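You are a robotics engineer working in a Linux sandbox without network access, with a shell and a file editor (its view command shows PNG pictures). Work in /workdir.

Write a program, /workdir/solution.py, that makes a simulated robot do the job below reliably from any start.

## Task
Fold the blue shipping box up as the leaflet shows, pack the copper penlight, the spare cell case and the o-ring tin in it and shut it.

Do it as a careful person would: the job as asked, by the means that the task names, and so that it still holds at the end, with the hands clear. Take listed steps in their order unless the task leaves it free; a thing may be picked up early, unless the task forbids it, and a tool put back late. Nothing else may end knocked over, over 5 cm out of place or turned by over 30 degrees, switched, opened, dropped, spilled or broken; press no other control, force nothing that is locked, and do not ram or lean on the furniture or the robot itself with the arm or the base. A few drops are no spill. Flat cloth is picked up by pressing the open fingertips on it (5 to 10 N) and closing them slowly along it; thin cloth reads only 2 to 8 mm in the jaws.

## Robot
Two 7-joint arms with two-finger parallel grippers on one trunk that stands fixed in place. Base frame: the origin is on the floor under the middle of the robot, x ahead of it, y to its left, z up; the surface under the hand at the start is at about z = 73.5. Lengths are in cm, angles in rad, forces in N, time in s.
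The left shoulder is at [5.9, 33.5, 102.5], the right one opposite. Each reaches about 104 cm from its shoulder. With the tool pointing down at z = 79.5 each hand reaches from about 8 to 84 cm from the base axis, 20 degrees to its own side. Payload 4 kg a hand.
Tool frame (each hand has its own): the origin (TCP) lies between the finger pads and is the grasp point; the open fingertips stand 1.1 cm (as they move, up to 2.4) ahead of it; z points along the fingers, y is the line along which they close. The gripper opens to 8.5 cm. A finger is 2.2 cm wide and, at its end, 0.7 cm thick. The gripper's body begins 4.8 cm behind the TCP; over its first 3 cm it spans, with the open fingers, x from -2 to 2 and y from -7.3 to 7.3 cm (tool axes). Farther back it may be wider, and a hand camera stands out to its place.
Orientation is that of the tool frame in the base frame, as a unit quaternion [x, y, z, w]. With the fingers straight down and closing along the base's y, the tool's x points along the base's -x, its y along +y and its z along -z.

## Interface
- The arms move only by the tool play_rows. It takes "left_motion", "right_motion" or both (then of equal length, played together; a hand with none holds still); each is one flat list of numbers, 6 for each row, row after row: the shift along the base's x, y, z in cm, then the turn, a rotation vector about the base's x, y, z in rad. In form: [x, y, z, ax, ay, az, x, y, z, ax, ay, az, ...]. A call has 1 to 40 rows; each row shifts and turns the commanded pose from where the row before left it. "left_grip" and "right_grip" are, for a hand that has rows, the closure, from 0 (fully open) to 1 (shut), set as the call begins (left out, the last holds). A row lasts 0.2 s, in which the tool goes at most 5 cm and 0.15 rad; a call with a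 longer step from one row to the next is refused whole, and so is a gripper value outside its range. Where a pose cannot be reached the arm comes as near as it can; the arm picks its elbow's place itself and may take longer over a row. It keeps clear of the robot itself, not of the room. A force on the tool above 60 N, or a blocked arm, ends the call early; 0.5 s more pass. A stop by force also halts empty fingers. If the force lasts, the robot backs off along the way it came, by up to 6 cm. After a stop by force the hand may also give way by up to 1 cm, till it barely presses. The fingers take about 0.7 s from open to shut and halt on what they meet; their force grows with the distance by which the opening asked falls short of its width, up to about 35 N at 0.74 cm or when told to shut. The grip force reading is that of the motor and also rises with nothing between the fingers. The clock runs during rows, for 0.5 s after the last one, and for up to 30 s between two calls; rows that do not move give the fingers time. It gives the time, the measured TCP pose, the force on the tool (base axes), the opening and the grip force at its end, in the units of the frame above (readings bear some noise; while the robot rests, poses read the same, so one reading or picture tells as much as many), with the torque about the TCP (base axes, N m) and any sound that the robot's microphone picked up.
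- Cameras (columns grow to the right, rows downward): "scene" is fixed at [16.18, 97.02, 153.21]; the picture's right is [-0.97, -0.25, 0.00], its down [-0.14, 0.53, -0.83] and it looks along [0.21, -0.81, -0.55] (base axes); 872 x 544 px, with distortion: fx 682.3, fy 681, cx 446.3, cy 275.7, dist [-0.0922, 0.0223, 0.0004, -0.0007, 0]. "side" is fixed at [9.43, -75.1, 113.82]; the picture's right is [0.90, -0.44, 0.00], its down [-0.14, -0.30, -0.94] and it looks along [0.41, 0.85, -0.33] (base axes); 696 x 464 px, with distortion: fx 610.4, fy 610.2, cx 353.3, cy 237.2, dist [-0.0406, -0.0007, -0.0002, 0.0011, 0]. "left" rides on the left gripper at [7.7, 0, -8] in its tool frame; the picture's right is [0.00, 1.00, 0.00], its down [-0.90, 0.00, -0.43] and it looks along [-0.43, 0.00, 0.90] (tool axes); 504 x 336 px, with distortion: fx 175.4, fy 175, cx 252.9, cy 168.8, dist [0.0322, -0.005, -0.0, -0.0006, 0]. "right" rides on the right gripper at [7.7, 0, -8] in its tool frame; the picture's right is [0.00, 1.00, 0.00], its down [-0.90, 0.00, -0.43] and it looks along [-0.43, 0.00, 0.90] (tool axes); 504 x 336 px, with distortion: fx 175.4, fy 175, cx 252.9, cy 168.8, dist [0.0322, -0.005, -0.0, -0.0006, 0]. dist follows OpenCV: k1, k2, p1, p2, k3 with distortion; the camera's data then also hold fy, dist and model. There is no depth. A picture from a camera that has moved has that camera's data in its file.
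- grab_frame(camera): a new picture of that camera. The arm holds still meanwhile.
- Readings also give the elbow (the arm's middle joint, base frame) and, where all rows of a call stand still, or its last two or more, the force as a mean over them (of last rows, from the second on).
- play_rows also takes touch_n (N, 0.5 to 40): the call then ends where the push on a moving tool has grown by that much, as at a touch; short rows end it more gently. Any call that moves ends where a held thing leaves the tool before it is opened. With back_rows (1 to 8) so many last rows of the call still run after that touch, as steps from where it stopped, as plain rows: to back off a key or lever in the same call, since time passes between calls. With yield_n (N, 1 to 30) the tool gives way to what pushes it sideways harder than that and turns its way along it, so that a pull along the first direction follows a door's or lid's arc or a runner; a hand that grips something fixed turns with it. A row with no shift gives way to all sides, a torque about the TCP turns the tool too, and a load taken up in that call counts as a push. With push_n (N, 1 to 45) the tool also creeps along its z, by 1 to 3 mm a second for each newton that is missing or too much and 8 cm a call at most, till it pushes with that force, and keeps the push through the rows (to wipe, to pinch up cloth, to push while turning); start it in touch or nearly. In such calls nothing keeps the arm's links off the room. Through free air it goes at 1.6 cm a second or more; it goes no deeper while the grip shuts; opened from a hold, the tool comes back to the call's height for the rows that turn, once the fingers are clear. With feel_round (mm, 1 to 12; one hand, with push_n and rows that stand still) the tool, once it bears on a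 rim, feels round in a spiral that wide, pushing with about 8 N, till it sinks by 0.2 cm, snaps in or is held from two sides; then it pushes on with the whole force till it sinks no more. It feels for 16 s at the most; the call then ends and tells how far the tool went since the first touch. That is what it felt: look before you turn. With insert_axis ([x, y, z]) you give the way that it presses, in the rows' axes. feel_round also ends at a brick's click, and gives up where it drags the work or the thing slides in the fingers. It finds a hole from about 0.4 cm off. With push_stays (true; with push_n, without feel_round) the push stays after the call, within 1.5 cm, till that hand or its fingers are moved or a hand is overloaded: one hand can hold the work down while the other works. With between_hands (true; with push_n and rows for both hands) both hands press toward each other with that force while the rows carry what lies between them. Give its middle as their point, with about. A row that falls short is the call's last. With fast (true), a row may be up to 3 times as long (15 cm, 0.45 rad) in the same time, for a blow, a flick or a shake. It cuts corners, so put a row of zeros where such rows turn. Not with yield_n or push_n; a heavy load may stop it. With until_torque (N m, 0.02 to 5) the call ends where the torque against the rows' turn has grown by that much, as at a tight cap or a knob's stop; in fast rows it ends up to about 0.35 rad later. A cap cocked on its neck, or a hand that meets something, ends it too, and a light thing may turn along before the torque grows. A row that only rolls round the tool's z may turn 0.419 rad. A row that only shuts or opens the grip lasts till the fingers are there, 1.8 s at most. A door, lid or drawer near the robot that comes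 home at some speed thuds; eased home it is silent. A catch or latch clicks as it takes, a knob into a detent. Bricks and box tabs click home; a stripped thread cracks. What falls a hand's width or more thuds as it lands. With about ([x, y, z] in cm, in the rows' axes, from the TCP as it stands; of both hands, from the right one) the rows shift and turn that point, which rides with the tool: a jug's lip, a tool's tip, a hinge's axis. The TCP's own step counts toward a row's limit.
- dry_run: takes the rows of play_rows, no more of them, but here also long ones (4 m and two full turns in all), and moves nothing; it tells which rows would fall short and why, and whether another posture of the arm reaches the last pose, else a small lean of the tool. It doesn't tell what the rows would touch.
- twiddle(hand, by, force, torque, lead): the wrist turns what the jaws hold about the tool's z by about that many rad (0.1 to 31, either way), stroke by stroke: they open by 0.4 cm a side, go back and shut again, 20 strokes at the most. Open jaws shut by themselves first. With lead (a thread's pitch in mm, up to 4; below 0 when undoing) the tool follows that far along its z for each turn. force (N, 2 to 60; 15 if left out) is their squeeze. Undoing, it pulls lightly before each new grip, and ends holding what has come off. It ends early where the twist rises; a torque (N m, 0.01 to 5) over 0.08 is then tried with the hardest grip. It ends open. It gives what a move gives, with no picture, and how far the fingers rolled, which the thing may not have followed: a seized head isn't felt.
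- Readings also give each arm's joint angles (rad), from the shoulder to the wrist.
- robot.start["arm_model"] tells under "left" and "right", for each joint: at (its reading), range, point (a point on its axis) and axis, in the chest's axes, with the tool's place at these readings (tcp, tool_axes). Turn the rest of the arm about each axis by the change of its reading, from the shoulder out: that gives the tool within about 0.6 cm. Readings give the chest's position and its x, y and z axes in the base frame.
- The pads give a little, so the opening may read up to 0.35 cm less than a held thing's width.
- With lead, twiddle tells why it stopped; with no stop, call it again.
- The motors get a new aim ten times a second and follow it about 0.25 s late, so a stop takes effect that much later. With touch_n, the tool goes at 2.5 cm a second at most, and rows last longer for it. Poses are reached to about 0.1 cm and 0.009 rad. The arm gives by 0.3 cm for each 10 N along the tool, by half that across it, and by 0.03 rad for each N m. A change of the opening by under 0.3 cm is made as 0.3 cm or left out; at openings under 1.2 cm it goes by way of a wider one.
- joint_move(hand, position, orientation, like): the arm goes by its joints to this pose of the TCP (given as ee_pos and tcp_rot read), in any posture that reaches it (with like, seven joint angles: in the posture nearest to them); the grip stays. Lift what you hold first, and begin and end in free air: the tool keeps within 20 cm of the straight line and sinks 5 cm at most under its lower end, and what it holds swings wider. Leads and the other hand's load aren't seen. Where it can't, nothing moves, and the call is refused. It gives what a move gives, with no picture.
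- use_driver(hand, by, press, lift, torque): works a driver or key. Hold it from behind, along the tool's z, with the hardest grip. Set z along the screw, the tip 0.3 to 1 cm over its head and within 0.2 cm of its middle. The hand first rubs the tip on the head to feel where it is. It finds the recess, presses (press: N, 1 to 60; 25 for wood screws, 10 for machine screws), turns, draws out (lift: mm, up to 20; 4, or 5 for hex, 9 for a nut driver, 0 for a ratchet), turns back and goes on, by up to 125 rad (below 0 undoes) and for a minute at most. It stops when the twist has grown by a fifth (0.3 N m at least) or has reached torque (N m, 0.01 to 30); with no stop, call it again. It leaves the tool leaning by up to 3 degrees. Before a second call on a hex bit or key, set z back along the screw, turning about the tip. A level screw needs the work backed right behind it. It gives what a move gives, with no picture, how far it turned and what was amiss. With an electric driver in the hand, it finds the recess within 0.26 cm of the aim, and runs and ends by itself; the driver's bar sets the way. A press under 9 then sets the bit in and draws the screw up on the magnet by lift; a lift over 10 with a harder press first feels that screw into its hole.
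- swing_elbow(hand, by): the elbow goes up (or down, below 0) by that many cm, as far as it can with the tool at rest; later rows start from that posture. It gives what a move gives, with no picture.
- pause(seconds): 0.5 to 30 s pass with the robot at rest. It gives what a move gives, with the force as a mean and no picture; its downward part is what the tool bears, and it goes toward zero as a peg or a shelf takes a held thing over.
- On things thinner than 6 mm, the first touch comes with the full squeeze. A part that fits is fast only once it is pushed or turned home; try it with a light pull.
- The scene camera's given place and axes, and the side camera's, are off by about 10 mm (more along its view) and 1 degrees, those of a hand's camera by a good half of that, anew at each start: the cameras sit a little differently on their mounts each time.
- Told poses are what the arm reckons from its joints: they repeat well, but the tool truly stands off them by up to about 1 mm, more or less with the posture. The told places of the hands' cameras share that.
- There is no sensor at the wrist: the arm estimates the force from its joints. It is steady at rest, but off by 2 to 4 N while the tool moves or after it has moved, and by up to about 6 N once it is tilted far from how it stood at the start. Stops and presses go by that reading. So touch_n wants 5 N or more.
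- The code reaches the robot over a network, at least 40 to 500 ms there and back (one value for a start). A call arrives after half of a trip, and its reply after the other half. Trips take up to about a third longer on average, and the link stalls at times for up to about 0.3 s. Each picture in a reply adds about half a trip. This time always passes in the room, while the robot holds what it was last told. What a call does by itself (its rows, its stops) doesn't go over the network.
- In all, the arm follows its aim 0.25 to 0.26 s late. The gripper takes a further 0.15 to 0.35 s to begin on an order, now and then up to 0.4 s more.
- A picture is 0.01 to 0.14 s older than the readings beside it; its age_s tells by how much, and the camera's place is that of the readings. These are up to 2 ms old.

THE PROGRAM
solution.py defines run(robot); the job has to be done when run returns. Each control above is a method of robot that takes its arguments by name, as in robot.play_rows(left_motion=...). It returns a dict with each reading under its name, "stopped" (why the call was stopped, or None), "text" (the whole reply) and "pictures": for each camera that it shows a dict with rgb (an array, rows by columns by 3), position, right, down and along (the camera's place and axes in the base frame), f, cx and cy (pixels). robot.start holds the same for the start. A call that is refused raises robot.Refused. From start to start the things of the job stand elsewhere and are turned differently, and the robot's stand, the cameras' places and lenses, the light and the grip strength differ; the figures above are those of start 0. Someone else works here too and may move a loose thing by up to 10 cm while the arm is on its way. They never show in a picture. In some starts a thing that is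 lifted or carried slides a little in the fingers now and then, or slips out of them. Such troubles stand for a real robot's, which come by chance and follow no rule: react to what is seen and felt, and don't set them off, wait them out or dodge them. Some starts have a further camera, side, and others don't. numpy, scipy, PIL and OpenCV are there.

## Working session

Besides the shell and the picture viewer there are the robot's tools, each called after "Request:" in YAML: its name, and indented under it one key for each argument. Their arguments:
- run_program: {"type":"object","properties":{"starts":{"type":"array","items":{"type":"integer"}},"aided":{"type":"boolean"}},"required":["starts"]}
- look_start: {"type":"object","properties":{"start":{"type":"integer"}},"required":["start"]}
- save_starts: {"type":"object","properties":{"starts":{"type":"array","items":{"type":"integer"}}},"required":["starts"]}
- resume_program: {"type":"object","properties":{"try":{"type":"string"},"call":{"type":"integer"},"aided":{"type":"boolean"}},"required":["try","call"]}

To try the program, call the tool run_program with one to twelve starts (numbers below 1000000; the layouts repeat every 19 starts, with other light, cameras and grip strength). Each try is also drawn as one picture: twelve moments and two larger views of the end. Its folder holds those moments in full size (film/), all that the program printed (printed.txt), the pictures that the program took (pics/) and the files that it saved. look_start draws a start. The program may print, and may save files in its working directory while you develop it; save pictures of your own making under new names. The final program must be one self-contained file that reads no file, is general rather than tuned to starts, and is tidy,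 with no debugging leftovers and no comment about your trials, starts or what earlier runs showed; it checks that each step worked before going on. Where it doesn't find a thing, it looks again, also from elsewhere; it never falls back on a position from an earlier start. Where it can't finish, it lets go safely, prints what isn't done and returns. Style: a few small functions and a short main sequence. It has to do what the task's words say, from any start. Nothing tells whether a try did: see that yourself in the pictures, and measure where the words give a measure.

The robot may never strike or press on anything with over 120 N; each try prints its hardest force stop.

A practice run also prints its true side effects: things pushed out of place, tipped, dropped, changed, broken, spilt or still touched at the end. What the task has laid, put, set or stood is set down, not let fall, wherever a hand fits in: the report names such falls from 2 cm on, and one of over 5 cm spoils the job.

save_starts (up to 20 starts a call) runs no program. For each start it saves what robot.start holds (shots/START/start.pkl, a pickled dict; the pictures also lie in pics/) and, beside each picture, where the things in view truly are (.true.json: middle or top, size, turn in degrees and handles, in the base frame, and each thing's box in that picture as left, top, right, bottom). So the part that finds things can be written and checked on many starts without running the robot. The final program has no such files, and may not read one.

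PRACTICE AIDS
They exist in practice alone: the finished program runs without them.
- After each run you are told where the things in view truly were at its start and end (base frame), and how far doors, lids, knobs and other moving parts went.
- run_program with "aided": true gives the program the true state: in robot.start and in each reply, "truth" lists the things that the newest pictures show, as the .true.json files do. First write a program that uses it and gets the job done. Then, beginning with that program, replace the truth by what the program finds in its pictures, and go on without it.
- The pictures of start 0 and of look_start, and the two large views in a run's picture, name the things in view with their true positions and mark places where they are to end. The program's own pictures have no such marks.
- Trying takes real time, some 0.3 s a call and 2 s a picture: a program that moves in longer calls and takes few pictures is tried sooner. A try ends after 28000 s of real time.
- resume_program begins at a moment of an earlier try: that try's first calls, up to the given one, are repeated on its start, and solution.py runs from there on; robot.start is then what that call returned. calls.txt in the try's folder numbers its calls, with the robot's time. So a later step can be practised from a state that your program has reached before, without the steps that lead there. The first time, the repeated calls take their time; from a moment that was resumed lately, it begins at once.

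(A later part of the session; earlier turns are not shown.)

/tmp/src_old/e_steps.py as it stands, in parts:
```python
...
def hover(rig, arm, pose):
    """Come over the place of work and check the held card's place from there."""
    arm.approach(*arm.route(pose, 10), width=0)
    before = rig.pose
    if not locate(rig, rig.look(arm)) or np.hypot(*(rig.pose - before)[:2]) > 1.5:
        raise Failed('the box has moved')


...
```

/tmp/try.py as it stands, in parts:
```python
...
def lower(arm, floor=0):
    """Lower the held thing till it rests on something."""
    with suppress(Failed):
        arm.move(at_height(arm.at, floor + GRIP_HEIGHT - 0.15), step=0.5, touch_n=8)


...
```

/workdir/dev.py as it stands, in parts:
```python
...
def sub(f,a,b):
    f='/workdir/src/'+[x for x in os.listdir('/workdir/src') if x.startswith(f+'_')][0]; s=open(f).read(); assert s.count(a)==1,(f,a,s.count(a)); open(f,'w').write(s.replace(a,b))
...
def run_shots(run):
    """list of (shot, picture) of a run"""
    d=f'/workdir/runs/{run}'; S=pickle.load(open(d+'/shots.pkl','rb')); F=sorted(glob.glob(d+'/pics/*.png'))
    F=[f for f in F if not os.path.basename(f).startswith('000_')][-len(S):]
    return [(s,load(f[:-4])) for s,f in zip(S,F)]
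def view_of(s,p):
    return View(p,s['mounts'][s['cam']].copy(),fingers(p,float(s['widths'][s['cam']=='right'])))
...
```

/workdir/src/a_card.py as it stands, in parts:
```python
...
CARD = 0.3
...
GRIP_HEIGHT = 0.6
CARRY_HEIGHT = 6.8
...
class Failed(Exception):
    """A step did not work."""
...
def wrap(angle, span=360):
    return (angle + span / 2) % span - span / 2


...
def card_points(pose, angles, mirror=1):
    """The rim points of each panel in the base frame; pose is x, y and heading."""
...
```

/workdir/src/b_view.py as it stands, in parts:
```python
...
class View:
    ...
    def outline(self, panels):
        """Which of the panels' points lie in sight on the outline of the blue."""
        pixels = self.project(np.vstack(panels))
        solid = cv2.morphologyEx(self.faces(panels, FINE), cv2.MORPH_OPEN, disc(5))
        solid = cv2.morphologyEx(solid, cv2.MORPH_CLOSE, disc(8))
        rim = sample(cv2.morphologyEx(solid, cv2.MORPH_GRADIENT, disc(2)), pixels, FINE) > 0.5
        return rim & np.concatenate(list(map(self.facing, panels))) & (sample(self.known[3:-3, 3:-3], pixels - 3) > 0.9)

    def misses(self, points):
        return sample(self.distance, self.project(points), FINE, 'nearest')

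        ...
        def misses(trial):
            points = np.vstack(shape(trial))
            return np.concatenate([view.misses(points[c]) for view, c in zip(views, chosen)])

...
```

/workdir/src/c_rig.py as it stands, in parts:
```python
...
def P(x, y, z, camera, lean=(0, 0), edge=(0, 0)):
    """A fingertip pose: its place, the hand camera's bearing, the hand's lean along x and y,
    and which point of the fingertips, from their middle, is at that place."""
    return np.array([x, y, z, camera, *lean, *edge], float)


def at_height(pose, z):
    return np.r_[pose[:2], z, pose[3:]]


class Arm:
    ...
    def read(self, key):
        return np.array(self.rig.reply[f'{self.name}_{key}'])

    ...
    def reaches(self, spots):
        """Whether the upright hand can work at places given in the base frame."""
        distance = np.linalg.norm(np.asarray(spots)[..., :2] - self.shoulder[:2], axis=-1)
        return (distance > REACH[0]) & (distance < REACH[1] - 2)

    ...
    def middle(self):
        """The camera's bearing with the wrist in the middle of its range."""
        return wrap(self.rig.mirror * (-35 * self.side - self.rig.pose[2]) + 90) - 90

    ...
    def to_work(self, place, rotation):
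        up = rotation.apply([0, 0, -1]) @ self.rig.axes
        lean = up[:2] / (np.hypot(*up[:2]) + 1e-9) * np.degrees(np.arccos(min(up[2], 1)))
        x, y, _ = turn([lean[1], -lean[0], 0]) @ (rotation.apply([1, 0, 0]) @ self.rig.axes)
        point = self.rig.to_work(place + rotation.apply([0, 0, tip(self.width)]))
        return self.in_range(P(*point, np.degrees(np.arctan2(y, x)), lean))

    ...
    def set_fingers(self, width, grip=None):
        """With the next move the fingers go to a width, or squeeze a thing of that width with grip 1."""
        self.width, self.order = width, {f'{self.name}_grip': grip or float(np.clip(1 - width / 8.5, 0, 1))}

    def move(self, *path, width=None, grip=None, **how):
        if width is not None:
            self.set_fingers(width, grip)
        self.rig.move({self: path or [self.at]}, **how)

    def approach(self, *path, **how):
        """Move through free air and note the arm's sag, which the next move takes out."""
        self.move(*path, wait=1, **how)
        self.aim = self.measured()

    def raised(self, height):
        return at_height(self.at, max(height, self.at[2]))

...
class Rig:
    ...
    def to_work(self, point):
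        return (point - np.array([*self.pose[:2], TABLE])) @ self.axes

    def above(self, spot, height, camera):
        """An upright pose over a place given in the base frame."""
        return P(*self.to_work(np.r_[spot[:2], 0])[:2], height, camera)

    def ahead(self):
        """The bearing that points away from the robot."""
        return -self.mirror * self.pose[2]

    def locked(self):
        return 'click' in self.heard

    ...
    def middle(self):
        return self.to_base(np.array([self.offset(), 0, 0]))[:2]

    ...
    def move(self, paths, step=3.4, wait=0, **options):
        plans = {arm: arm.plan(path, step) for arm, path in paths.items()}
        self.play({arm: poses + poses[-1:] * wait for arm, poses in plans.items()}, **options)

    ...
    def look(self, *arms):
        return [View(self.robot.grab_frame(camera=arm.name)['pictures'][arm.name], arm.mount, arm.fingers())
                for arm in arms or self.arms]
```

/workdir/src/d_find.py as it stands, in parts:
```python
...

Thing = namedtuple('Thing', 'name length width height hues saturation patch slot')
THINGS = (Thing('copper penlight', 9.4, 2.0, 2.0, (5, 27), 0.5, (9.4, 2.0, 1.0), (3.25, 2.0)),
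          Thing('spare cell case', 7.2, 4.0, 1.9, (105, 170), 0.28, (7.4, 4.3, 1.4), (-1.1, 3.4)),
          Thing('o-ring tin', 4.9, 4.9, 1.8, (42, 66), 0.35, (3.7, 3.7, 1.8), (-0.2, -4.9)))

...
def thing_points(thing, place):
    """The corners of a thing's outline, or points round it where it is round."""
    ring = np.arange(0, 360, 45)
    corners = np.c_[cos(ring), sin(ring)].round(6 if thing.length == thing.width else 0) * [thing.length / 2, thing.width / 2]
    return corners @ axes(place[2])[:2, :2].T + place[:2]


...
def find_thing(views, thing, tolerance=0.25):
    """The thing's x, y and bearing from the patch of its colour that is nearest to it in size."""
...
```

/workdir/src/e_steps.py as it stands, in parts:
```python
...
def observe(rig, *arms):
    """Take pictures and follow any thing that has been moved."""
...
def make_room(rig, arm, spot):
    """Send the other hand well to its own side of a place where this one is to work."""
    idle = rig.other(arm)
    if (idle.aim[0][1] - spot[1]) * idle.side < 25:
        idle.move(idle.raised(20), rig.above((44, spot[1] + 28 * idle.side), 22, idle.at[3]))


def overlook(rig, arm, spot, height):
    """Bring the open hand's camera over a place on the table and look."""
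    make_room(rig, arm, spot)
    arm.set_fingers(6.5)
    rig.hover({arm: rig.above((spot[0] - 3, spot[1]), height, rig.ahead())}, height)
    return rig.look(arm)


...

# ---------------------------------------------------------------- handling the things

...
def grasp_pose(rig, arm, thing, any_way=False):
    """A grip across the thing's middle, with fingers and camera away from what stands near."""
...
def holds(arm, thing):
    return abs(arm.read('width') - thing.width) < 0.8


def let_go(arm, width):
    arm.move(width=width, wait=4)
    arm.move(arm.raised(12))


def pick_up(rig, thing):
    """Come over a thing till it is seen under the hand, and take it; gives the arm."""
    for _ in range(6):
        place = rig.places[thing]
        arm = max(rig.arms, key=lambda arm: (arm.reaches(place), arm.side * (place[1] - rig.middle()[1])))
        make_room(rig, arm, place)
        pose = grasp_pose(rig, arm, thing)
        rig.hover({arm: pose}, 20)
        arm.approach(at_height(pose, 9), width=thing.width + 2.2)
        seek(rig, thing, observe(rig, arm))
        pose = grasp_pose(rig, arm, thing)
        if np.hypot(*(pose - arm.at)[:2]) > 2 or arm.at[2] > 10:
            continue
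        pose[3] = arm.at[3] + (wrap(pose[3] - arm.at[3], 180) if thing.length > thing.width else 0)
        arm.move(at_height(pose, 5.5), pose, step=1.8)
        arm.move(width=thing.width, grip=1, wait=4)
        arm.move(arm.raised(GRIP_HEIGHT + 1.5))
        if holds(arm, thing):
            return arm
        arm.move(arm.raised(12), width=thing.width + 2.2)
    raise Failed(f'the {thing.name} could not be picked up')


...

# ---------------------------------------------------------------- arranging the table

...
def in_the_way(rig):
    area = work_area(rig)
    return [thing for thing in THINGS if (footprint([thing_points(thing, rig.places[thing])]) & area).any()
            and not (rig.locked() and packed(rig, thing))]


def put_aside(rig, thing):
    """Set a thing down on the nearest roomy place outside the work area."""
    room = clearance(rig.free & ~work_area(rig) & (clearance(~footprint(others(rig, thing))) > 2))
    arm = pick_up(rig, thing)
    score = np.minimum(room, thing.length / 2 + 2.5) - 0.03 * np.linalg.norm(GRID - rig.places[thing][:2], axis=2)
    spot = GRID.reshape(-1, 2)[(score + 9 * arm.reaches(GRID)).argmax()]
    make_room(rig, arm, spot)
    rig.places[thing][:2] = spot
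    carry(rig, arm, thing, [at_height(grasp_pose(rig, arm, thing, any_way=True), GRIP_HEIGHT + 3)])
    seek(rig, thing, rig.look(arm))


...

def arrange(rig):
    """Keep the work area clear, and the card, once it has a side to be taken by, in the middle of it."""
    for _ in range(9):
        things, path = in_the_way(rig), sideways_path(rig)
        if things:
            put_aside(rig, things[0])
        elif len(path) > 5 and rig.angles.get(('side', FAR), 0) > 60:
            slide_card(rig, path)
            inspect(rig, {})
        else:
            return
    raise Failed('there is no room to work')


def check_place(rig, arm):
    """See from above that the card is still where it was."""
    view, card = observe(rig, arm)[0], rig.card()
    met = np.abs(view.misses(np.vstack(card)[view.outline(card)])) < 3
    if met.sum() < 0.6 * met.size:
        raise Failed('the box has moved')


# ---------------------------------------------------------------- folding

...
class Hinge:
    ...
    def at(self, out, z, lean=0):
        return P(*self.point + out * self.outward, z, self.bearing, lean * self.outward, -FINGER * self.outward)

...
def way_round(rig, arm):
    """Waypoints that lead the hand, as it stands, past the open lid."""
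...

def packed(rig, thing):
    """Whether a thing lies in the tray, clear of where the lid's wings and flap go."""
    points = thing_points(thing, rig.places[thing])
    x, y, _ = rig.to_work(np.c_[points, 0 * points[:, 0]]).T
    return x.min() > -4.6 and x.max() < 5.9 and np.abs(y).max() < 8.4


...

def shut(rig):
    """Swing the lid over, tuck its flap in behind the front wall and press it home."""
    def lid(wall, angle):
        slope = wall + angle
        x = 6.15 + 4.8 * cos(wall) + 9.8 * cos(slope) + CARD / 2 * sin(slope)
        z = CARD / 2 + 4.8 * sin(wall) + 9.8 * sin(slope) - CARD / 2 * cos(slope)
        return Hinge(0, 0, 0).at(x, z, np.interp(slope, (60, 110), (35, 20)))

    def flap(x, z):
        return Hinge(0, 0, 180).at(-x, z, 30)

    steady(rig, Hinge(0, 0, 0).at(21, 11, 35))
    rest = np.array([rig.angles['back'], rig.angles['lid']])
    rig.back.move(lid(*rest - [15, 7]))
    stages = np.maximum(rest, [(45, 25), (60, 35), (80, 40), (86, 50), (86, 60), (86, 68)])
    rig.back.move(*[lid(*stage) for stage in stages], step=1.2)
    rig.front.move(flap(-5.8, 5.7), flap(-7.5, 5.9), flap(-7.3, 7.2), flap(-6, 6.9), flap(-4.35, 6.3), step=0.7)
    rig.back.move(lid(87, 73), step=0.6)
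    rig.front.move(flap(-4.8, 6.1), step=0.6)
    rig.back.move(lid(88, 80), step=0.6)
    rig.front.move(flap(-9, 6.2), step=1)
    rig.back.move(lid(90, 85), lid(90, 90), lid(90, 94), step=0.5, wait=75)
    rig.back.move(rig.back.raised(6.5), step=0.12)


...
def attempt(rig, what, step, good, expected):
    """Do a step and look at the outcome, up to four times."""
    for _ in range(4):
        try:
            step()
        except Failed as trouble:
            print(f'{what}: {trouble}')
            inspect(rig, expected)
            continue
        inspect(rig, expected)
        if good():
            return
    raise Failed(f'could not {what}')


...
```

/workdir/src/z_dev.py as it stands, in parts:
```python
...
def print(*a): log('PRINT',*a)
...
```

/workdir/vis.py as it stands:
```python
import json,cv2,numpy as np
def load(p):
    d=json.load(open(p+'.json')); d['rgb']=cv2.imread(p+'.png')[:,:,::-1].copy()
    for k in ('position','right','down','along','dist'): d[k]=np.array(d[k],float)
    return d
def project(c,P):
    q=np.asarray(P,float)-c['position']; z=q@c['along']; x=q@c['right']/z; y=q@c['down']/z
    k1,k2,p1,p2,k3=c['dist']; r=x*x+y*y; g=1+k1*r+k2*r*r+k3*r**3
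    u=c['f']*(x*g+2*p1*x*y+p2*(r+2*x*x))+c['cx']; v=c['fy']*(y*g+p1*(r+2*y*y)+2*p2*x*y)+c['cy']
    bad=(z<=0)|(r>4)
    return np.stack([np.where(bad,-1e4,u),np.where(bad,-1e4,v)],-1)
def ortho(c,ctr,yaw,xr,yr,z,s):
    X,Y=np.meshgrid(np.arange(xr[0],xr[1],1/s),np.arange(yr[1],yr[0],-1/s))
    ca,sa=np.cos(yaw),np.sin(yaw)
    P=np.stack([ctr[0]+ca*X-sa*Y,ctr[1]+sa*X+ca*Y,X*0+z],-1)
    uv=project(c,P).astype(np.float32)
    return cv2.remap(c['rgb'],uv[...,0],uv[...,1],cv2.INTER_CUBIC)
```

```bash
cd /workdir && python3 - <<'E'
from dev import *
s=open('src/e_steps.py').read()
a=s.index('def pick_up('); b=s.index('# ---------------------------------------------------------------- arranging')
s=s[:a]+'''def lower(arm, height):
    """Go down to a height, or till the fingers or what they hold rest on something."""
    with suppress(Failed):
        arm.move(at_height(arm.at, height), step=0.5, touch_n=9)


def pick_up(rig, thing):
    """Come over a thing till it is seen under the hand, and take it; gives the arm."""
    for _ in range(6):
        place, boxed = rig.places[thing], packed(rig, thing, margin=1.5)
        arm = max(rig.arms, key=lambda arm: (arm.reaches(place), arm.side * (place[1] - rig.middle()[1])))
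        make_room(rig, arm, place)
        pose, opening = grasp_pose(rig, arm, thing), thing.width + (0.9 if boxed else 2.2)
        rig.hover({arm: pose}, 20)
        arm.approach(at_height(pose, 9), width=opening)
        seek(rig, thing, observe(rig, arm))
        pose = grasp_pose(rig, arm, thing)
        if np.hypot(*(pose - arm.at)[:2]) > 2 or arm.at[2] > 10:
            continue
        pose[3] = arm.at[3] + (wrap(pose[3] - arm.at[3], 180) if thing.length > thing.width else 0)
        arm.move(at_height(pose, 5.5))
        lower(arm, GRIP_HEIGHT + CARD * boxed)
        arm.move(width=thing.width, grip=1, wait=4)
        arm.move(arm.raised(arm.at[2] + 1.5))
        if holds(arm, thing):
            return arm
        let_go(arm, opening)
    raise Failed(f'the {thing.name} could not be picked up')


def carry(rig, arm, thing, path, boxed=False):
    """Take the held thing along a path and set it down at its end; if that is barred, it is put back."""
    def check_grip():
        if not holds(arm, thing):
            raise Failed(f'the {thing.name} slipped out')

    done = [arm.raised(path[0][2])]
    try:
        for pose in path:
            arm.approach(done[-1], pose)
            done.append(pose)
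            check_grip()
        if boxed:
            check_place(rig, arm)
        lower(arm, GRIP_HEIGHT + CARD * boxed - 0.15)
        check_grip()
        if arm.at[2] > 3.5:
            raise Failed(f'the place for the {thing.name} is not free')
    except Failed:
        if holds(arm, thing):
            arm.move(*reversed(done))
            lower(arm, GRIP_HEIGHT - 0.15)
        raise
    finally:
        let_go(arm, thing.width + 0.9)
        rig.places[thing][:2] = arm.aim[0][:2]
        seek(rig, thing, rig.look(arm))


'''+s[b:]
a=s.index('def packed('); b=s.index('def shut(')
s=s[:a]+'''def packed(rig, thing, margin=0):
    """Whether a thing lies in the tray, clear of where the lid's wings and flap go."""
    points = thing_points(thing, rig.places[thing])
    x, y, _ = rig.to_work(np.c_[points, 0 * points[:, 0]]).T
    return rig.locked() and max(-4.6 - x.min(), x.max() - 5.9, np.abs(y).max() - 8.4) < margin


def pack(rig, thing):
    arm = pick_up(rig, thing)
    make_room(rig, arm, rig.pose)
    carry(rig, arm, thing, [*way_round(rig, arm), P(*thing.slot, CARRY_HEIGHT, -90)], boxed=True)


'''+s[b:]
a=s.index('def overlook('); b=s.index('# ---------------------------------------------------------------- handling')
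s=s[:a]+'''def overlook(rig, spot):
    """Bring a hand's camera high over a place on the table and look."""
    arm = rig.arms[int(spot[1] < 0)]
    make_room(rig, arm, spot)
    arm.set_fingers(6.5)
    rig.hover({arm: rig.above((spot[0] - 3, spot[1]), 25, rig.ahead())}, 25)
    return rig.look(arm)


def seek(rig, thing, views):
    """Find a thing in the views, or else look for it where it last was and all over the table."""
    place = find_thing(views, thing)
    for spot in (rig.places.get(thing, rig.middle()), *product((44, 32, 56), (18, -18))):
        if place is None:
            place = find_thing(overlook(rig, spot), thing)
    if place is None:
        raise Failed(f'the {thing.name} was not found')
    rig.places[thing] = place


def check_place(rig, arm):
    """See from above that the card is still where it was."""
    view, card = observe(rig, arm)[0], rig.card()
    points = np.vstack(card)[view.outline(card)]
    off = np.abs(view.misses(points)) * np.linalg.norm(points - view.data['position'], axis=1) / view.data['f'] > 0.7
    if off.sum() > 0.4 * off.size + 10:
        raise Failed('the box has moved')


'''+s[b:]
a=s.index('def check_place(',s.index('def arrange(')); b=s.index('# ---------------------------------------------------------------- folding')
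s=s[:a]+s[b:]
open('src/e_steps.py','w').write(s)
sub('e',"GRIP_HEIGHT + 3)])\n    seek(rig, thing, rig.look(arm))\n","GRIP_HEIGHT + 3)])\n")
sub('e',"\n            and not (rig.locked() and packed(rig, thing))]","\n            and not packed(rig, thing)]")
sub('d',"'copper penlight', 9.4, 2.0, 2.0,","'copper penlight', 9.4, 2.3,")
sub('d',"7.2, 4.0, 1.9,","7.2, 4.0,"); sub('d',"4.9, 4.9, 1.8,","4.9, 4.9,"); sub('d',"length width height hues","length width hues")
sub('e','''        if good():
            return
    raise Failed(f'could not {what}')
''','''        if good():
            return
    raise Failed(f'could not {what}')
''')
E
cat > t10.py <<'E'
from dev import *
# check_place statistic on recorded shots, true and displaced
for run in sys.argv[1:]:
  out=[]
  for s,p in run_shots(run):
    if 'check_place' in s['stack']:
        view=view_of(s,p); r=[]
        for d in ((0,0,0),(2,0,0),(0,2,0),(5,5,0)):
            card=card_points(s['pose']+d,s['angles'],s['mirror']); points = np.vstack(card)[view.outline(card)]
            off = np.abs(view.misses(points)) * np.linalg.norm(points - view.data['position'], axis=1) / view.data['f'] > 0.7
            r.append(f'{off.sum()/max(1,off.size)*100:.0f}')
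        out.append(f"{s['n']}({off.size}):"+'/'.join(r))
  print(run,*out)
E
python3 t10.py 058_start44 058_start46
```

```text
058_start44 46(200):0/84/91/91 61(107):15/98/84/92 73(152):0/62/61/83 87(155):0/48/56/74 97(207):0/77/72/98 108(188):0/35/51/88 118(220):0/62/64/86 128(107):0/65/54/95 140(142):16/79/36/94 172(84):5/79/52/64 184(143):5/79/56/90 196(46):0/73/59/93 207(53):0/85/31/96 220(52):0/78/33/94 327(90):0/66/97/96 350(94):18/51/56/97
058_start46 46(202):0/56/67/83 61(94):8/32/87/95 73(140):0/64/58/81 87(160):0/61/48/79 97(207):0/78/72/97 108(169):0/39/51/90 118(218):0/59/66/87 128(104):0/65/54/95 140(71):0/53/64/85 171(88):20/82/59/91 183(154):21/78/62/92 195(44):0/69/58/93 206(56):0/74/16/95 302(68):12/68/60/94
```

```bash
cd /workdir && wc -l src/*.py && cat src/e_steps.py
```

```text
  109 src/a_card.py
  108 src/b_view.py
  210 src/c_rig.py
  105 src/d_find.py
  564 src/e_steps.py
  109 src/z_dev.py
 1205 total


# ---------------------------------------------------------------- looking

def survey(rig):
    """Find the blank, true up both hand cameras on its outline, and map the things and the free table."""
    def shape(values):
        rig.arms[0].mount[:], rig.arms[1].mount[:] = values[3:9], values[9:]
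        return card_points(values[:3], {})

    for across in (-3, 15, -20):
        rig.set_frame((46, across, 90), 1)
        for arm in rig.arms:
            rig.place_arm(arm, P(arm.side * 17, 6, 29, 90))
        views = rig.look()
        for x, y, z, roll in ((17, 0, 19, 90), (14, -8, 29, 180)):
            rig.hover({arm: P(arm.side * x, y, z, 90 + arm.side * roll) for arm in rig.arms}, z)
            views += rig.look()
        values, met = fit_outline(views, shape, np.r_[search_blank(views), [0] * 12], [10, 10, 30] + [1] * 12)
        if met > 0.8:
            break
        shape(np.zeros(15))
    else:
        raise Failed('the flat box was not found')
    card = shape(values)
    rig.set_frame(values[:3], 1 if sin(values[2]) > 0 else -1)
    for thing in THINGS:
        seek(rig, thing, views)
    rig.free = free_table(views, card + [thing_points(*item) for item in rig.places.items()])


def observe(rig, *arms):
    """Take pictures and follow any thing that has been moved."""
    views = rig.look(*arms)
    for thing, before in rig.places.items():
        place = find_thing(views, thing, tolerance=0.14)
        if place is not None and np.hypot(*(place - before)[:2]) < 13:
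            rig.places[thing] = place
    return views


def stand_back(rig):
    """Lift both hands to where their cameras overlook the card."""
    rig.move({arm: [arm.raised(20), rig.above(rig.middle() + [0, 15 * arm.side], 20, arm.at[3])] for arm in rig.arms})


def locate(rig, views, folds):
    """Fit the card's pose and the angles of some folds; tells whether its outline was met."""
    names = list(rig.angles)
    start = [*rig.pose, *rig.angles.values()]
    values, met = fit_outline(views, lambda v: rig.card(v[:3], zip(names, v[3:])), start, [3, 3, 9] + [5] * len(names))
    if met > 0.7:
        rig.set_frame(values[:3])
        rig.angles.update((name, angle) for name, angle in zip(names, values[3:]) if name in folds)
    return met > 0.7


def inspect(rig, expected):
    """Stand back and measure the card, trying all angles for the folds that were expected to change."""
    def match(**trial):
        card = rig.card(**trial)
        return sum(view.match(card) for view in views)

    def merit(angles):
        return match(changes=zip(expected, angles)) - np.abs(np.subtract(angles, [*expected.values()])).sum() / 3

    for again in range(3):
        stand_back(rig)
        if again or 'lid' in expected:
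            rig.hover({arm: P(*arm.at[:3], rig.ahead()) for arm in rig.arms}, 23 + 3 * again)
        views = observe(rig)
        rig.angles.update(zip(expected, max(product(*(range(0, top + 21, 6) for top in expected.values())), key=merit)))
        if locate(rig, views, expected):
            return
        rig.angles.update(expected)
        rig.set_frame(fmin(lambda pose: -match(pose=pose), rig.pose, xtol=0.2, ftol=50, disp=False,
                           initial_simplex=rig.pose + np.eye(4, 3) * [5, 5, 15]))
    raise Failed('the box does not look as it should')


def make_room(rig, arm, spot):
    """Send the other hand well to its own side of a place where this one is to work."""
    idle = rig.other(arm)
    if (idle.aim[0][1] - spot[1]) * idle.side < 25:
        idle.move(idle.raised(20), rig.above((44, spot[1] + 28 * idle.side), 22, idle.at[3]))


def overlook(rig, spot):
    """Bring a hand's camera high over a place on the table and look."""
    arm = rig.arms[int(spot[1] < 0)]
    make_room(rig, arm, spot)
    arm.set_fingers(6.5)
    rig.hover({arm: rig.above((spot[0] - 3, spot[1]), 25, rig.ahead())}, 25)
    return rig.look(arm)


def seek(rig, thing, views):
    """Find a thing in the views, or else look for it where it last was and all over the table."""
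    place = find_thing(views, thing)
    for spot in (rig.places.get(thing, rig.middle()), *product((44, 32, 56), (18, -18))):
        if place is None:
            place = find_thing(overlook(rig, spot), thing)
    if place is None:
        raise Failed(f'the {thing.name} was not found')
    rig.places[thing] = place


def check_place(rig, arm):
    """See from above that the card is still where it was."""
    view, card = observe(rig, arm)[0], rig.card()
    points = np.vstack(card)[view.outline(card)]
    off = np.abs(view.misses(points)) * np.linalg.norm(points - view.data['position'], axis=1) / view.data['f'] > 0.7
    if off.sum() > 0.4 * off.size + 10:
        raise Failed('the box has moved')


# ---------------------------------------------------------------- handling the things

def others(rig, thing):
    return [thing_points(other, place) for other, place in rig.places.items() if other is not thing]


def grasp_pose(rig, arm, thing, any_way=False):
    """A grip across the thing's middle, with fingers and camera away from what stands near."""
    free = rig.free & ~footprint(others(rig, thing) + standing(rig.card()))
    room = clearance(free) - clearance(~free)

    def cost(pose):
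        tcp, rotation = arm.to_base(pose)
        probes = tcp + rotation.apply([(0, 4, 0), (0, -4, 0), (0, 6.5, 0), (0, -6.5, 0), (9, 0, 0)])
        crowding = np.maximum(2 - sample(room, (probes[:, 1::-1] - GRID[0, 0, ::-1]) / CELL), 0).sum()
        twist = abs(wrap(pose[3] - arm.middle()))
        return crowding + twist / 60 + 100 * (twist > 150)

    place = rig.places[thing]
    along = rig.mirror * (place[2] - rig.pose[2])
    turns = range(0, 360, 15 if any_way or thing.length == thing.width else 180)
    return min((rig.above(place, GRIP_HEIGHT, along + extra) for extra in turns), key=cost)


def holds(arm, thing):
    return abs(arm.read('width') - thing.width) < 0.8


def let_go(arm, width):
    arm.move(width=width, wait=4)
    arm.move(arm.raised(12))


def lower(arm, height):
    """Go down to a height, or till the fingers or what they hold rest on something."""
    with suppress(Failed):
        arm.move(at_height(arm.at, height), step=0.5, touch_n=9)


def pick_up(rig, thing):
    """Come over a thing till it is seen under the hand, and take it; gives the arm."""
    for _ in range(6):
        place, boxed = rig.places[thing], packed(rig, thing, margin=1.5)
        arm = max(rig.arms, key=lambda arm: (arm.reaches(place), arm.side * (place[1] - rig.middle()[1])))
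        make_room(rig, arm, place)
        pose, opening = grasp_pose(rig, arm, thing), thing.width + (0.9 if boxed else 2.2)
        rig.hover({arm: pose}, 20)
        arm.approach(at_height(pose, 9), width=opening)
        seek(rig, thing, observe(rig, arm))
        pose = grasp_pose(rig, arm, thing)
        if np.hypot(*(pose - arm.at)[:2]) > 2 or arm.at[2] > 10:
            continue
        pose[3] = arm.at[3] + (wrap(pose[3] - arm.at[3], 180) if thing.length > thing.width else 0)
        arm.move(at_height(pose, 5.5))
        lower(arm, GRIP_HEIGHT + CARD * boxed)
        arm.move(width=thing.width, grip=1, wait=4)
        arm.move(arm.raised(arm.at[2] + 1.5))
        if holds(arm, thing):
            return arm
        let_go(arm, opening)
    raise Failed(f'the {thing.name} could not be picked up')


def carry(rig, arm, thing, path, boxed=False):
    """Take the held thing along a path and set it down at its end; if that is barred, it is put back."""
    def check_grip():
        if not holds(arm, thing):
            raise Failed(f'the {thing.name} slipped out')

    done = [arm.raised(path[0][2])]
    try:
        for pose in path:
            arm.approach(done[-1], pose)
            done.append(pose)
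            check_grip()
        if boxed:
            check_place(rig, arm)
        lower(arm, GRIP_HEIGHT + CARD * boxed - 0.15)
        check_grip()
        if arm.at[2] > 3.5:
            raise Failed(f'the place for the {thing.name} is not free')
    except Failed:
        if holds(arm, thing):
            arm.move(*reversed(done))
            lower(arm, GRIP_HEIGHT - 0.15)
        raise
    finally:
        let_go(arm, thing.width + 0.9)
        rig.places[thing][:2] = arm.aim[0][:2]
        seek(rig, thing, rig.look(arm))


# ---------------------------------------------------------------- arranging the table

def sideways_path(rig):
    """The card's poses on its way to lie across the robot's front, amid the free table."""
    sweepable = rig.free | (np.cumsum(rig.free, axis=0) == 0) & rig.free.any(0)
    score = (10 * np.minimum(clearance(sweepable), 24) + 5 * np.minimum(clearance(rig.free), 16.5)
             + ndimage.distance_transform_edt(sweepable, (1.5 * CELL, CELL)) - 0.3 * np.abs(GRID[..., 0] - 44))
    start = np.r_[rig.middle(), rig.pose[2]]
    centred = np.r_[GRID.reshape(-1, 2)[np.where(rig.free, score, 0).argmax()], start[2]]
    turned = centred + [0, 0, wrap(90 * rig.mirror - start[2])]
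    path = np.vstack([np.linspace(a, b, int(np.linalg.norm((b - a) / [1.2, 1.2, 4.5])) + 2)[1:]
                      for a, b in ((start, centred), (centred, turned))])
    return path - rig.offset() * np.c_[cos(path[:, 2]), sin(path[:, 2]), 0 * path[:, 2]]


def work_area(rig):
    """Where the card will sweep and where the fingers work round it."""
    def lane(pose, xs, ys):
        return np.array([(x, y) for x in xs for y in ys]) @ axes(pose[2], rig.mirror)[:2, :2].T + pose[:2]

    path = sideways_path(rig)
    swept = footprint([points for pose in [rig.pose, *path] for points in rig.card(pose)])
    middle = rig.offset()
    lanes = [lane(path[-1], (middle + 5, middle + 10), (-17, 17)), lane(path[-1], (middle, middle + 21), (-4, 4))]
    if not rig.locked():
        lanes += [lane(rig.pose, (-4, 4), (-18, 0)), lane(path[-1], (-13, 13), (-18, 18)), lane(path[-1], (-21, 0), (-6, 6))]
    return (clearance(~swept) < 1.2) | footprint(lanes)


def in_the_way(rig):
    area = work_area(rig)
    return [thing for thing in THINGS if (footprint([thing_points(thing, rig.places[thing])]) & area).any()
            and not packed(rig, thing)]


def put_aside(rig, thing):
    """Set a thing down on the nearest roomy place outside the work area."""
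    room = clearance(rig.free & ~work_area(rig) & (clearance(~footprint(others(rig, thing))) > 2))
    arm = pick_up(rig, thing)
    score = np.minimum(room, thing.length / 2 + 2.5) - 0.03 * np.linalg.norm(GRID - rig.places[thing][:2], axis=2)
    spot = GRID.reshape(-1, 2)[(score + 9 * arm.reaches(GRID)).argmax()]
    make_room(rig, arm, spot)
    rig.places[thing][:2] = spot
    carry(rig, arm, thing, [at_height(grasp_pose(rig, arm, thing, any_way=True), GRIP_HEIGHT + 3)])


def side_arm(rig, s):
    """The arm that works on a side wall."""
    return rig.front if (cos(rig.pose[2]) > -0.15) == (s == FAR) else rig.back


def slide_card(rig, path):
    """Take the card by its standing side and slide it through a row of poses."""
    def grip(z):
        return P(0, -9.3, z, 0 if arm is rig.front else 180)

    arm = side_arm(rig, FAR)
    make_room(rig, arm, path[-1])
    rig.hover({arm: grip(7)}, 10)
    arm.approach(grip(7), width=4.5)
    check_place(rig, arm)
    arm.move(grip(2.2))
    arm.move(width=CARD, grip=1, wait=4)
    plan = []
    for pose in path:
        rig.set_frame(pose)
        plan.append(arm.to_base(grip(2.35)))
    try:
        rig.play({arm: plan})
    finally:
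        rig.set_frame(rig.pose)
        let_go(arm, 4.5)


def arrange(rig):
    """Keep the work area clear, and the card, once it has a side to be taken by, in the middle of it."""
    for _ in range(9):
        things, path = in_the_way(rig), sideways_path(rig)
        if things:
            put_aside(rig, things[0])
        elif len(path) > 5 and rig.angles.get(('side', FAR), 0) > 60:
            slide_card(rig, path)
            inspect(rig, {})
        else:
            return
    raise Failed('there is no room to work')


# ---------------------------------------------------------------- folding

def pressing(x, y, camera, lean, top=CARD):
    """The shut fingers on the card, leaning away from the other hand."""
    return P(x, y, top, camera, lean, (FINGER * cos(camera), FINGER * sin(camera)))


def begin(rig, arm, start, press, depth=1.7):
    """See from above that the card is still in place; then one hand goes to its start and the other holds the card."""
    holder = rig.other(arm)
    for each in rig.arms:
        each.set_fingers(0)
    rig.hover({arm: start, holder: press}, 12)
    check_place(rig, arm)
    if in_the_way(rig):
        raise Failed('something lies in the way')
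    rig.move({arm: [start], holder: [at_height(press, press[2] + 1.2)]}, wait=1)
    for each in rig.arms:
        each.aim = each.measured()
    # A pressing arm shoves away from its shoulder; make it lean against the working hand instead.
    shoulder = rig.to_work(holder.shoulder)
    brace = 0.3 * depth * unit(shoulder[:2] - press[:2]) + 0.3 * unit(start[:2] - press[:2])
    holder.move(press, press + P(*brace, -depth, 0), step=0.7)
    if holder.force()[2] < 10:
        raise Failed('the holding hand found nothing to press on')


class Hinge:
    """Poses of a shut hand whose fingers' narrow side faces a crease from outside."""

    def __init__(self, x, y, bearing):
        self.point, self.bearing = np.array([x, y]), bearing
        self.outward = np.array([cos(bearing), sin(bearing)])

    def at(self, out, z, lean=0):
        return P(*self.point + out * self.outward, z, self.bearing, lean * self.outward, -FINGER * self.outward)

    def arc(self, angle, radius, lean=0):
        return self.at(radius * cos(angle), radius * sin(angle), lean)

    def against(self, angle, radius, lean=0):
        """Touching the outer face of the panel as it stands at an angle."""
        return self.at(radius * cos(angle) + CARD / 2 * sin(angle), 0.2 + radius * sin(angle) - CARD / 2 * cos(angle), lean)


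def lift_edge(arm, hinge, length):
    """Press on a flat panel's edge, so that friction takes it up along its arc."""
    arm.move(hinge.at(length + 0.8, -0.15), hinge.at(length - 0.9, -0.15), step=0.5)
    arm.move(*[hinge.arc(angle, length - np.interp(angle, (0, 15, 40, 60), (0.95, 1.1, 1.1, 0.8)))
               for angle in (0, 2, 5, 9, 15, 22, 30, 40, 50, 60)])


def crease(rig, arm, press, hinge, length, over, seconds=3, lean=0):
    """Lift a panel and bend it well past its angle, since it springs back."""
    def pose(angle):
        return hinge.against(angle, length - 1.2, np.interp(angle, (60, 120), (0, lean)))

    begin(rig, arm, hinge.at(length + 0.9, 0.6), press)
    lift_edge(arm, hinge, length)
    arm.move(*map(pose, np.linspace(75, over, 7)), wait=5 * seconds)
    arm.move(*map(pose, np.linspace(over - 20, 60, 5)), hinge.at(length - 1, length))


def fold_side(rig, s):
    arm = side_arm(rig, s)
    holder = rig.other(arm)
    camera = holder.middle() + np.clip(wrap(-90 * s - holder.middle()), -145, 145)
    crease(rig, arm, pressing(0, -3 * s, camera, (0, -20 * s)), Hinge(0, 9.15 * s, 90 * s), 4.85, 150, 12)


def fold_ear(rig, s, e):
    """Sweep the ear round with the fingertip low and level, which keeps its side wall upright."""
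    def pose(angle):
        behind, radius = np.array([e * sin(angle), s * cos(angle)]), np.interp(angle, (-30, 0, 60), (5.6, 4.6, 4.2))
        return P(e * (5.83 + radius * cos(angle)), s * (9.4 - radius * sin(angle)), 1.1, 90 * s,
                 6 * behind, -np.clip(behind * [0.8, 2 * FINGER], -FINGER, FINGER))

    arm = rig.back if e > 0 else rig.front
    begin(rig, arm, pose(-30), pressing(-9 * e, 0, 90 + 90 * e, (-15 * e, 0)), 1.1)
    arm.move(*map(pose, np.linspace(0, 155, 8)), step=1.2, wait=8)
    arm.move(pose(130), pose(100), pose(60), step=1.5)


def crease_inner_wall(rig):
    crease(rig, rig.front, pressing(-7.7, 0, 0, (28, 0)), Hinge(-10.95, 0, 180), 5.35, 132, 5, lean=20)


ROLL = ((-7.2, 3.9, 3, 42), (-6.9, 3.9, 4.4, 42), (-6.7, 2.4, 4.4, 42), (-6.5, 1.5, 3.9, 42),
        (-6.5, 1.4, 3.1, 38), (-6.5, 1.8, 2.3, 26), (-6.45, 2, 1.6, 12))


def raise_front_wall(rig):
    """Stand the front wall up in the half open fingers and roll the inner wall over the ears."""
    arm, hinge = rig.front, Hinge(-6.15, 0, 180)

    def fork(x, z, width, lean=-42):
        return P(x, -2.5, z, -90, (lean, -10), (-width / 2, 0))

    begin(rig, arm, hinge.at(9, 0.6), pressing(4.3, 1, 90, (15, 15)))
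    arm.move(hinge.at(5.9, 0.2), step=1)
    lift_edge(arm, hinge, 5.0)
    arm.move(hinge.against(75, 3.6), hinge.against(85, 3.6), hinge.against(60, 3.8), hinge.at(6, 4), hinge.at(9, 10))
    arm.approach(fork(-14, 10, 1.5), fork(-14, 3, 1.5), fork(-12, 2, 1.5), width=1.5)
    arm.move(*[fork(-6.15 - 5 * cos(angle) - np.interp(angle, (36, 80), (1, 0)), 5 * sin(angle) - 0.95, 1.5)
               for angle in (36, 50, 60, 70, 78)], step=0.8)
    try:
        for x, z, width, lean in ROLL:
            arm.move(fork(x, z, width, -lean), width=width, step=0.3, wait=1)
        lock_tabs(rig)
    finally:
        let_go(arm, 3)


def lock_tabs(rig):
    """Pinch the double wall and press on its top till the tabs click into the floor."""
    def pinch(x):
        return P(x, -2.5, 1.5, -90, (0, -10))

    def press(z):
        return P(-5.5, 4, z, 90, (0, 12), (0, FINGER))

    rig.front.move(pinch(-5.8), width=0.8, step=0.5, wait=4)
    rig.back.approach(rig.back.raised(9), press(9), press(6.5))
    for z in (4.0, 3.2, 2.7, 2.2):
        if not rig.locked():
            rig.back.move(press(z), step=0.3, wait=3)
    rig.back.move(press(7), press(10) + P(4, 3, 0, 0))
    if not rig.locked():
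        raise Failed('the tabs did not click')
    rig.angles.update({'top': 78, 'inner': 101, ('side', NEAR): 89, ('side', FAR): 89})
    rig.front.move(pinch(-5.8 - SHIFT), step=1.2)
    rig.set_frame([*rig.to_base(np.array([-SHIFT, 0, 0]))[:2], rig.pose[2]])


def fold_wing(rig, s):
    crease(rig, rig.back, pressing(14, -2 * s, 180, (-20, 0)), Hinge(17.8, 8.68 * s, 90 * s), 4.1, 165)


def fold_flap(rig):
    crease(rig, rig.back, pressing(14, 0, 180, (-20, 0)), Hinge(22.27, 0, 0), 4.05, 150)


def steady(rig, start):
    """Hold the tray by the top of its front wall."""
    begin(rig, rig.back, start, Hinge(-5.6, 0, 180).at(0, 5.3, 25), 1)


def raise_back_wall(rig):
    """Lift the lid by its end, reach under it and push the back wall upright."""
    arm, lid, wall = rig.back, Hinge(10.95, 0, 0), Hinge(6.3, 0, 0)
    steady(rig, lid.at(13.7, 0.6))
    arm.move(lid.at(12.35, -0.1), lid.at(10.45, -0.1), step=0.5)
    arm.move(*[lid.arc(angle, 10.4) for angle in (5, 12, 20, 30, 40)], lid.arc(50, 10.6), lid.arc(60, 10.7), step=1.2)
    arm.move(lid.arc(50, 11.5), lid.arc(30, 13), lid.arc(15, 11, 45), step=2)
    arm.move(*[lid.arc(angle, 8.8, 45) for angle in (18, 30, 45, 55, 66)], lid.arc(62, 2, 45), step=1.2)
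    arm.move(*[wall.arc(*stage) for stage in ((30, 4.9, 45), (45, 4.5, 45), (60, 4.2, 40), (75, 4, 35), (92, 3.8, 30))],
             step=0.8, wait=15)
    arm.move(wall.at(5.7, 3, 45), wall.at(13.7, 6, 45), wall.at(14, 10), step=1.5)


# ---------------------------------------------------------------- packing and shutting

def way_round(rig, arm):
    """Waypoints that lead the hand, as it stands, past the open lid."""
    (x, y), camera = arm.at[:2], arm.at[3]
    for side in (np.sign(y), -np.sign(y)):
        lane = side * max(16, 10.5 - 10 * side * sin(camera))
        path = [P(along, lane, CARRY_HEIGHT, camera) for along in (22, 12, 2) if along < x - 3]
        if x < 22 or all(arm.reaches(rig.to_base(pose[:3])) for pose in path):
            break
    return path


def packed(rig, thing, margin=0):
    """Whether a thing lies in the tray, clear of where the lid's wings and flap go."""
    points = thing_points(thing, rig.places[thing])
    x, y, _ = rig.to_work(np.c_[points, 0 * points[:, 0]]).T
    return rig.locked() and max(-4.6 - x.min(), x.max() - 5.9, np.abs(y).max() - 8.4) < margin


def pack(rig, thing):
    arm = pick_up(rig, thing)
    make_room(rig, arm, rig.pose)
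    carry(rig, arm, thing, [*way_round(rig, arm), P(*thing.slot, CARRY_HEIGHT, -90)], boxed=True)


def shut(rig):
    """Swing the lid over, tuck its flap in behind the front wall and press it home."""
    def lid(wall, angle):
        slope = wall + angle
        x = 6.15 + 4.8 * cos(wall) + 9.8 * cos(slope) + CARD / 2 * sin(slope)
        z = CARD / 2 + 4.8 * sin(wall) + 9.8 * sin(slope) - CARD / 2 * cos(slope)
        return Hinge(0, 0, 0).at(x, z, np.interp(slope, (60, 110), (35, 20)))

    def flap(x, z):
        return Hinge(0, 0, 180).at(-x, z, 30)

    steady(rig, Hinge(0, 0, 0).at(21, 11, 35))
    rest = np.array([rig.angles['back'], rig.angles['lid']])
    rig.back.move(lid(*rest - [15, 7]))
    stages = np.maximum(rest, [(45, 25), (60, 35), (80, 40), (86, 50), (86, 60), (86, 68)])
    rig.back.move(*[lid(*stage) for stage in stages], step=1.2)
    rig.front.move(flap(-5.8, 5.7), flap(-7.5, 5.9), flap(-7.3, 7.2), flap(-6, 6.9), flap(-4.35, 6.3), step=0.7)
    rig.back.move(lid(87, 73), step=0.6)
    rig.front.move(flap(-4.8, 6.1), step=0.6)
    rig.back.move(lid(88, 80), step=0.6)
    rig.front.move(flap(-9, 6.2), step=1)
    rig.back.move(lid(90, 85), lid(90, 90), lid(90, 94), step=0.5, wait=75)
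    rig.back.move(rig.back.raised(6.5), step=0.12)


def is_shut(rig):
    return rig.angles['back'] > 80 and rig.angles['back'] + rig.angles['lid'] > 169


# ---------------------------------------------------------------- the job

def attempt(rig, what, step, good, expected):
    """Do a step and look at the outcome, up to four times."""
    for _ in range(4):
        try:
            step()
        except Failed as trouble:
            print(f'{what}: {trouble}')
            inspect(rig, expected)
            continue
        inspect(rig, expected)
        if good():
            return
    raise Failed(f'could not {what}')


def fold(rig, what, step, expected, least):
    """Make a fold; it has worked when the first of the expected angles stays above the least."""
    def work():
        arrange(rig)
        step(rig)

    attempt(rig, what, work, lambda: rig.angles[next(iter(expected))] > least, expected)


def fold_up(rig):
    for s in (FAR, NEAR):
        fold(rig, 'fold a side up', partial(fold_side, s=s), {('side', s): 85}, 76)
    for e in (-1, 1):
        for s in (NEAR, FAR):
            fold(rig, 'fold an ear in', partial(fold_ear, s=s, e=e), {('ear', s, e): 90}, 65)
    fold(rig, 'crease the inner wall', crease_inner_wall, {'inner': 72}, 50)
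    fold(rig, 'lock the front wall', raise_front_wall, {'front': 90}, 78)
    for s in (NEAR, FAR):
        fold(rig, 'fold a lid wing', partial(fold_wing, s=s), {('wing', s): 92}, 86)
    fold(rig, 'fold the lid flap', fold_flap, {'flap': 80}, 68)
    fold(rig, 'raise the back wall', raise_back_wall, {'back': 44, 'lid': 24}, 30)


def run(robot):
    rig = Rig(robot)
    try:
        survey(rig)
        fold_up(rig)
        for thing in THINGS * 2:
            if not packed(rig, thing):
                attempt(rig, f'pack the {thing.name}', partial(pack, rig, thing), partial(packed, rig, thing), {})
        attempt(rig, 'shut the lid', partial(shut, rig), partial(is_shut, rig), {'back': 88, 'lid': 92})
    except (Failed, robot.Refused) as trouble:
        print(f'The box is not packed and shut: {trouble}')
        with suppress(Failed, robot.Refused):
            rig.move({arm: [arm.raised(20)] for arm in rig.arms})
```

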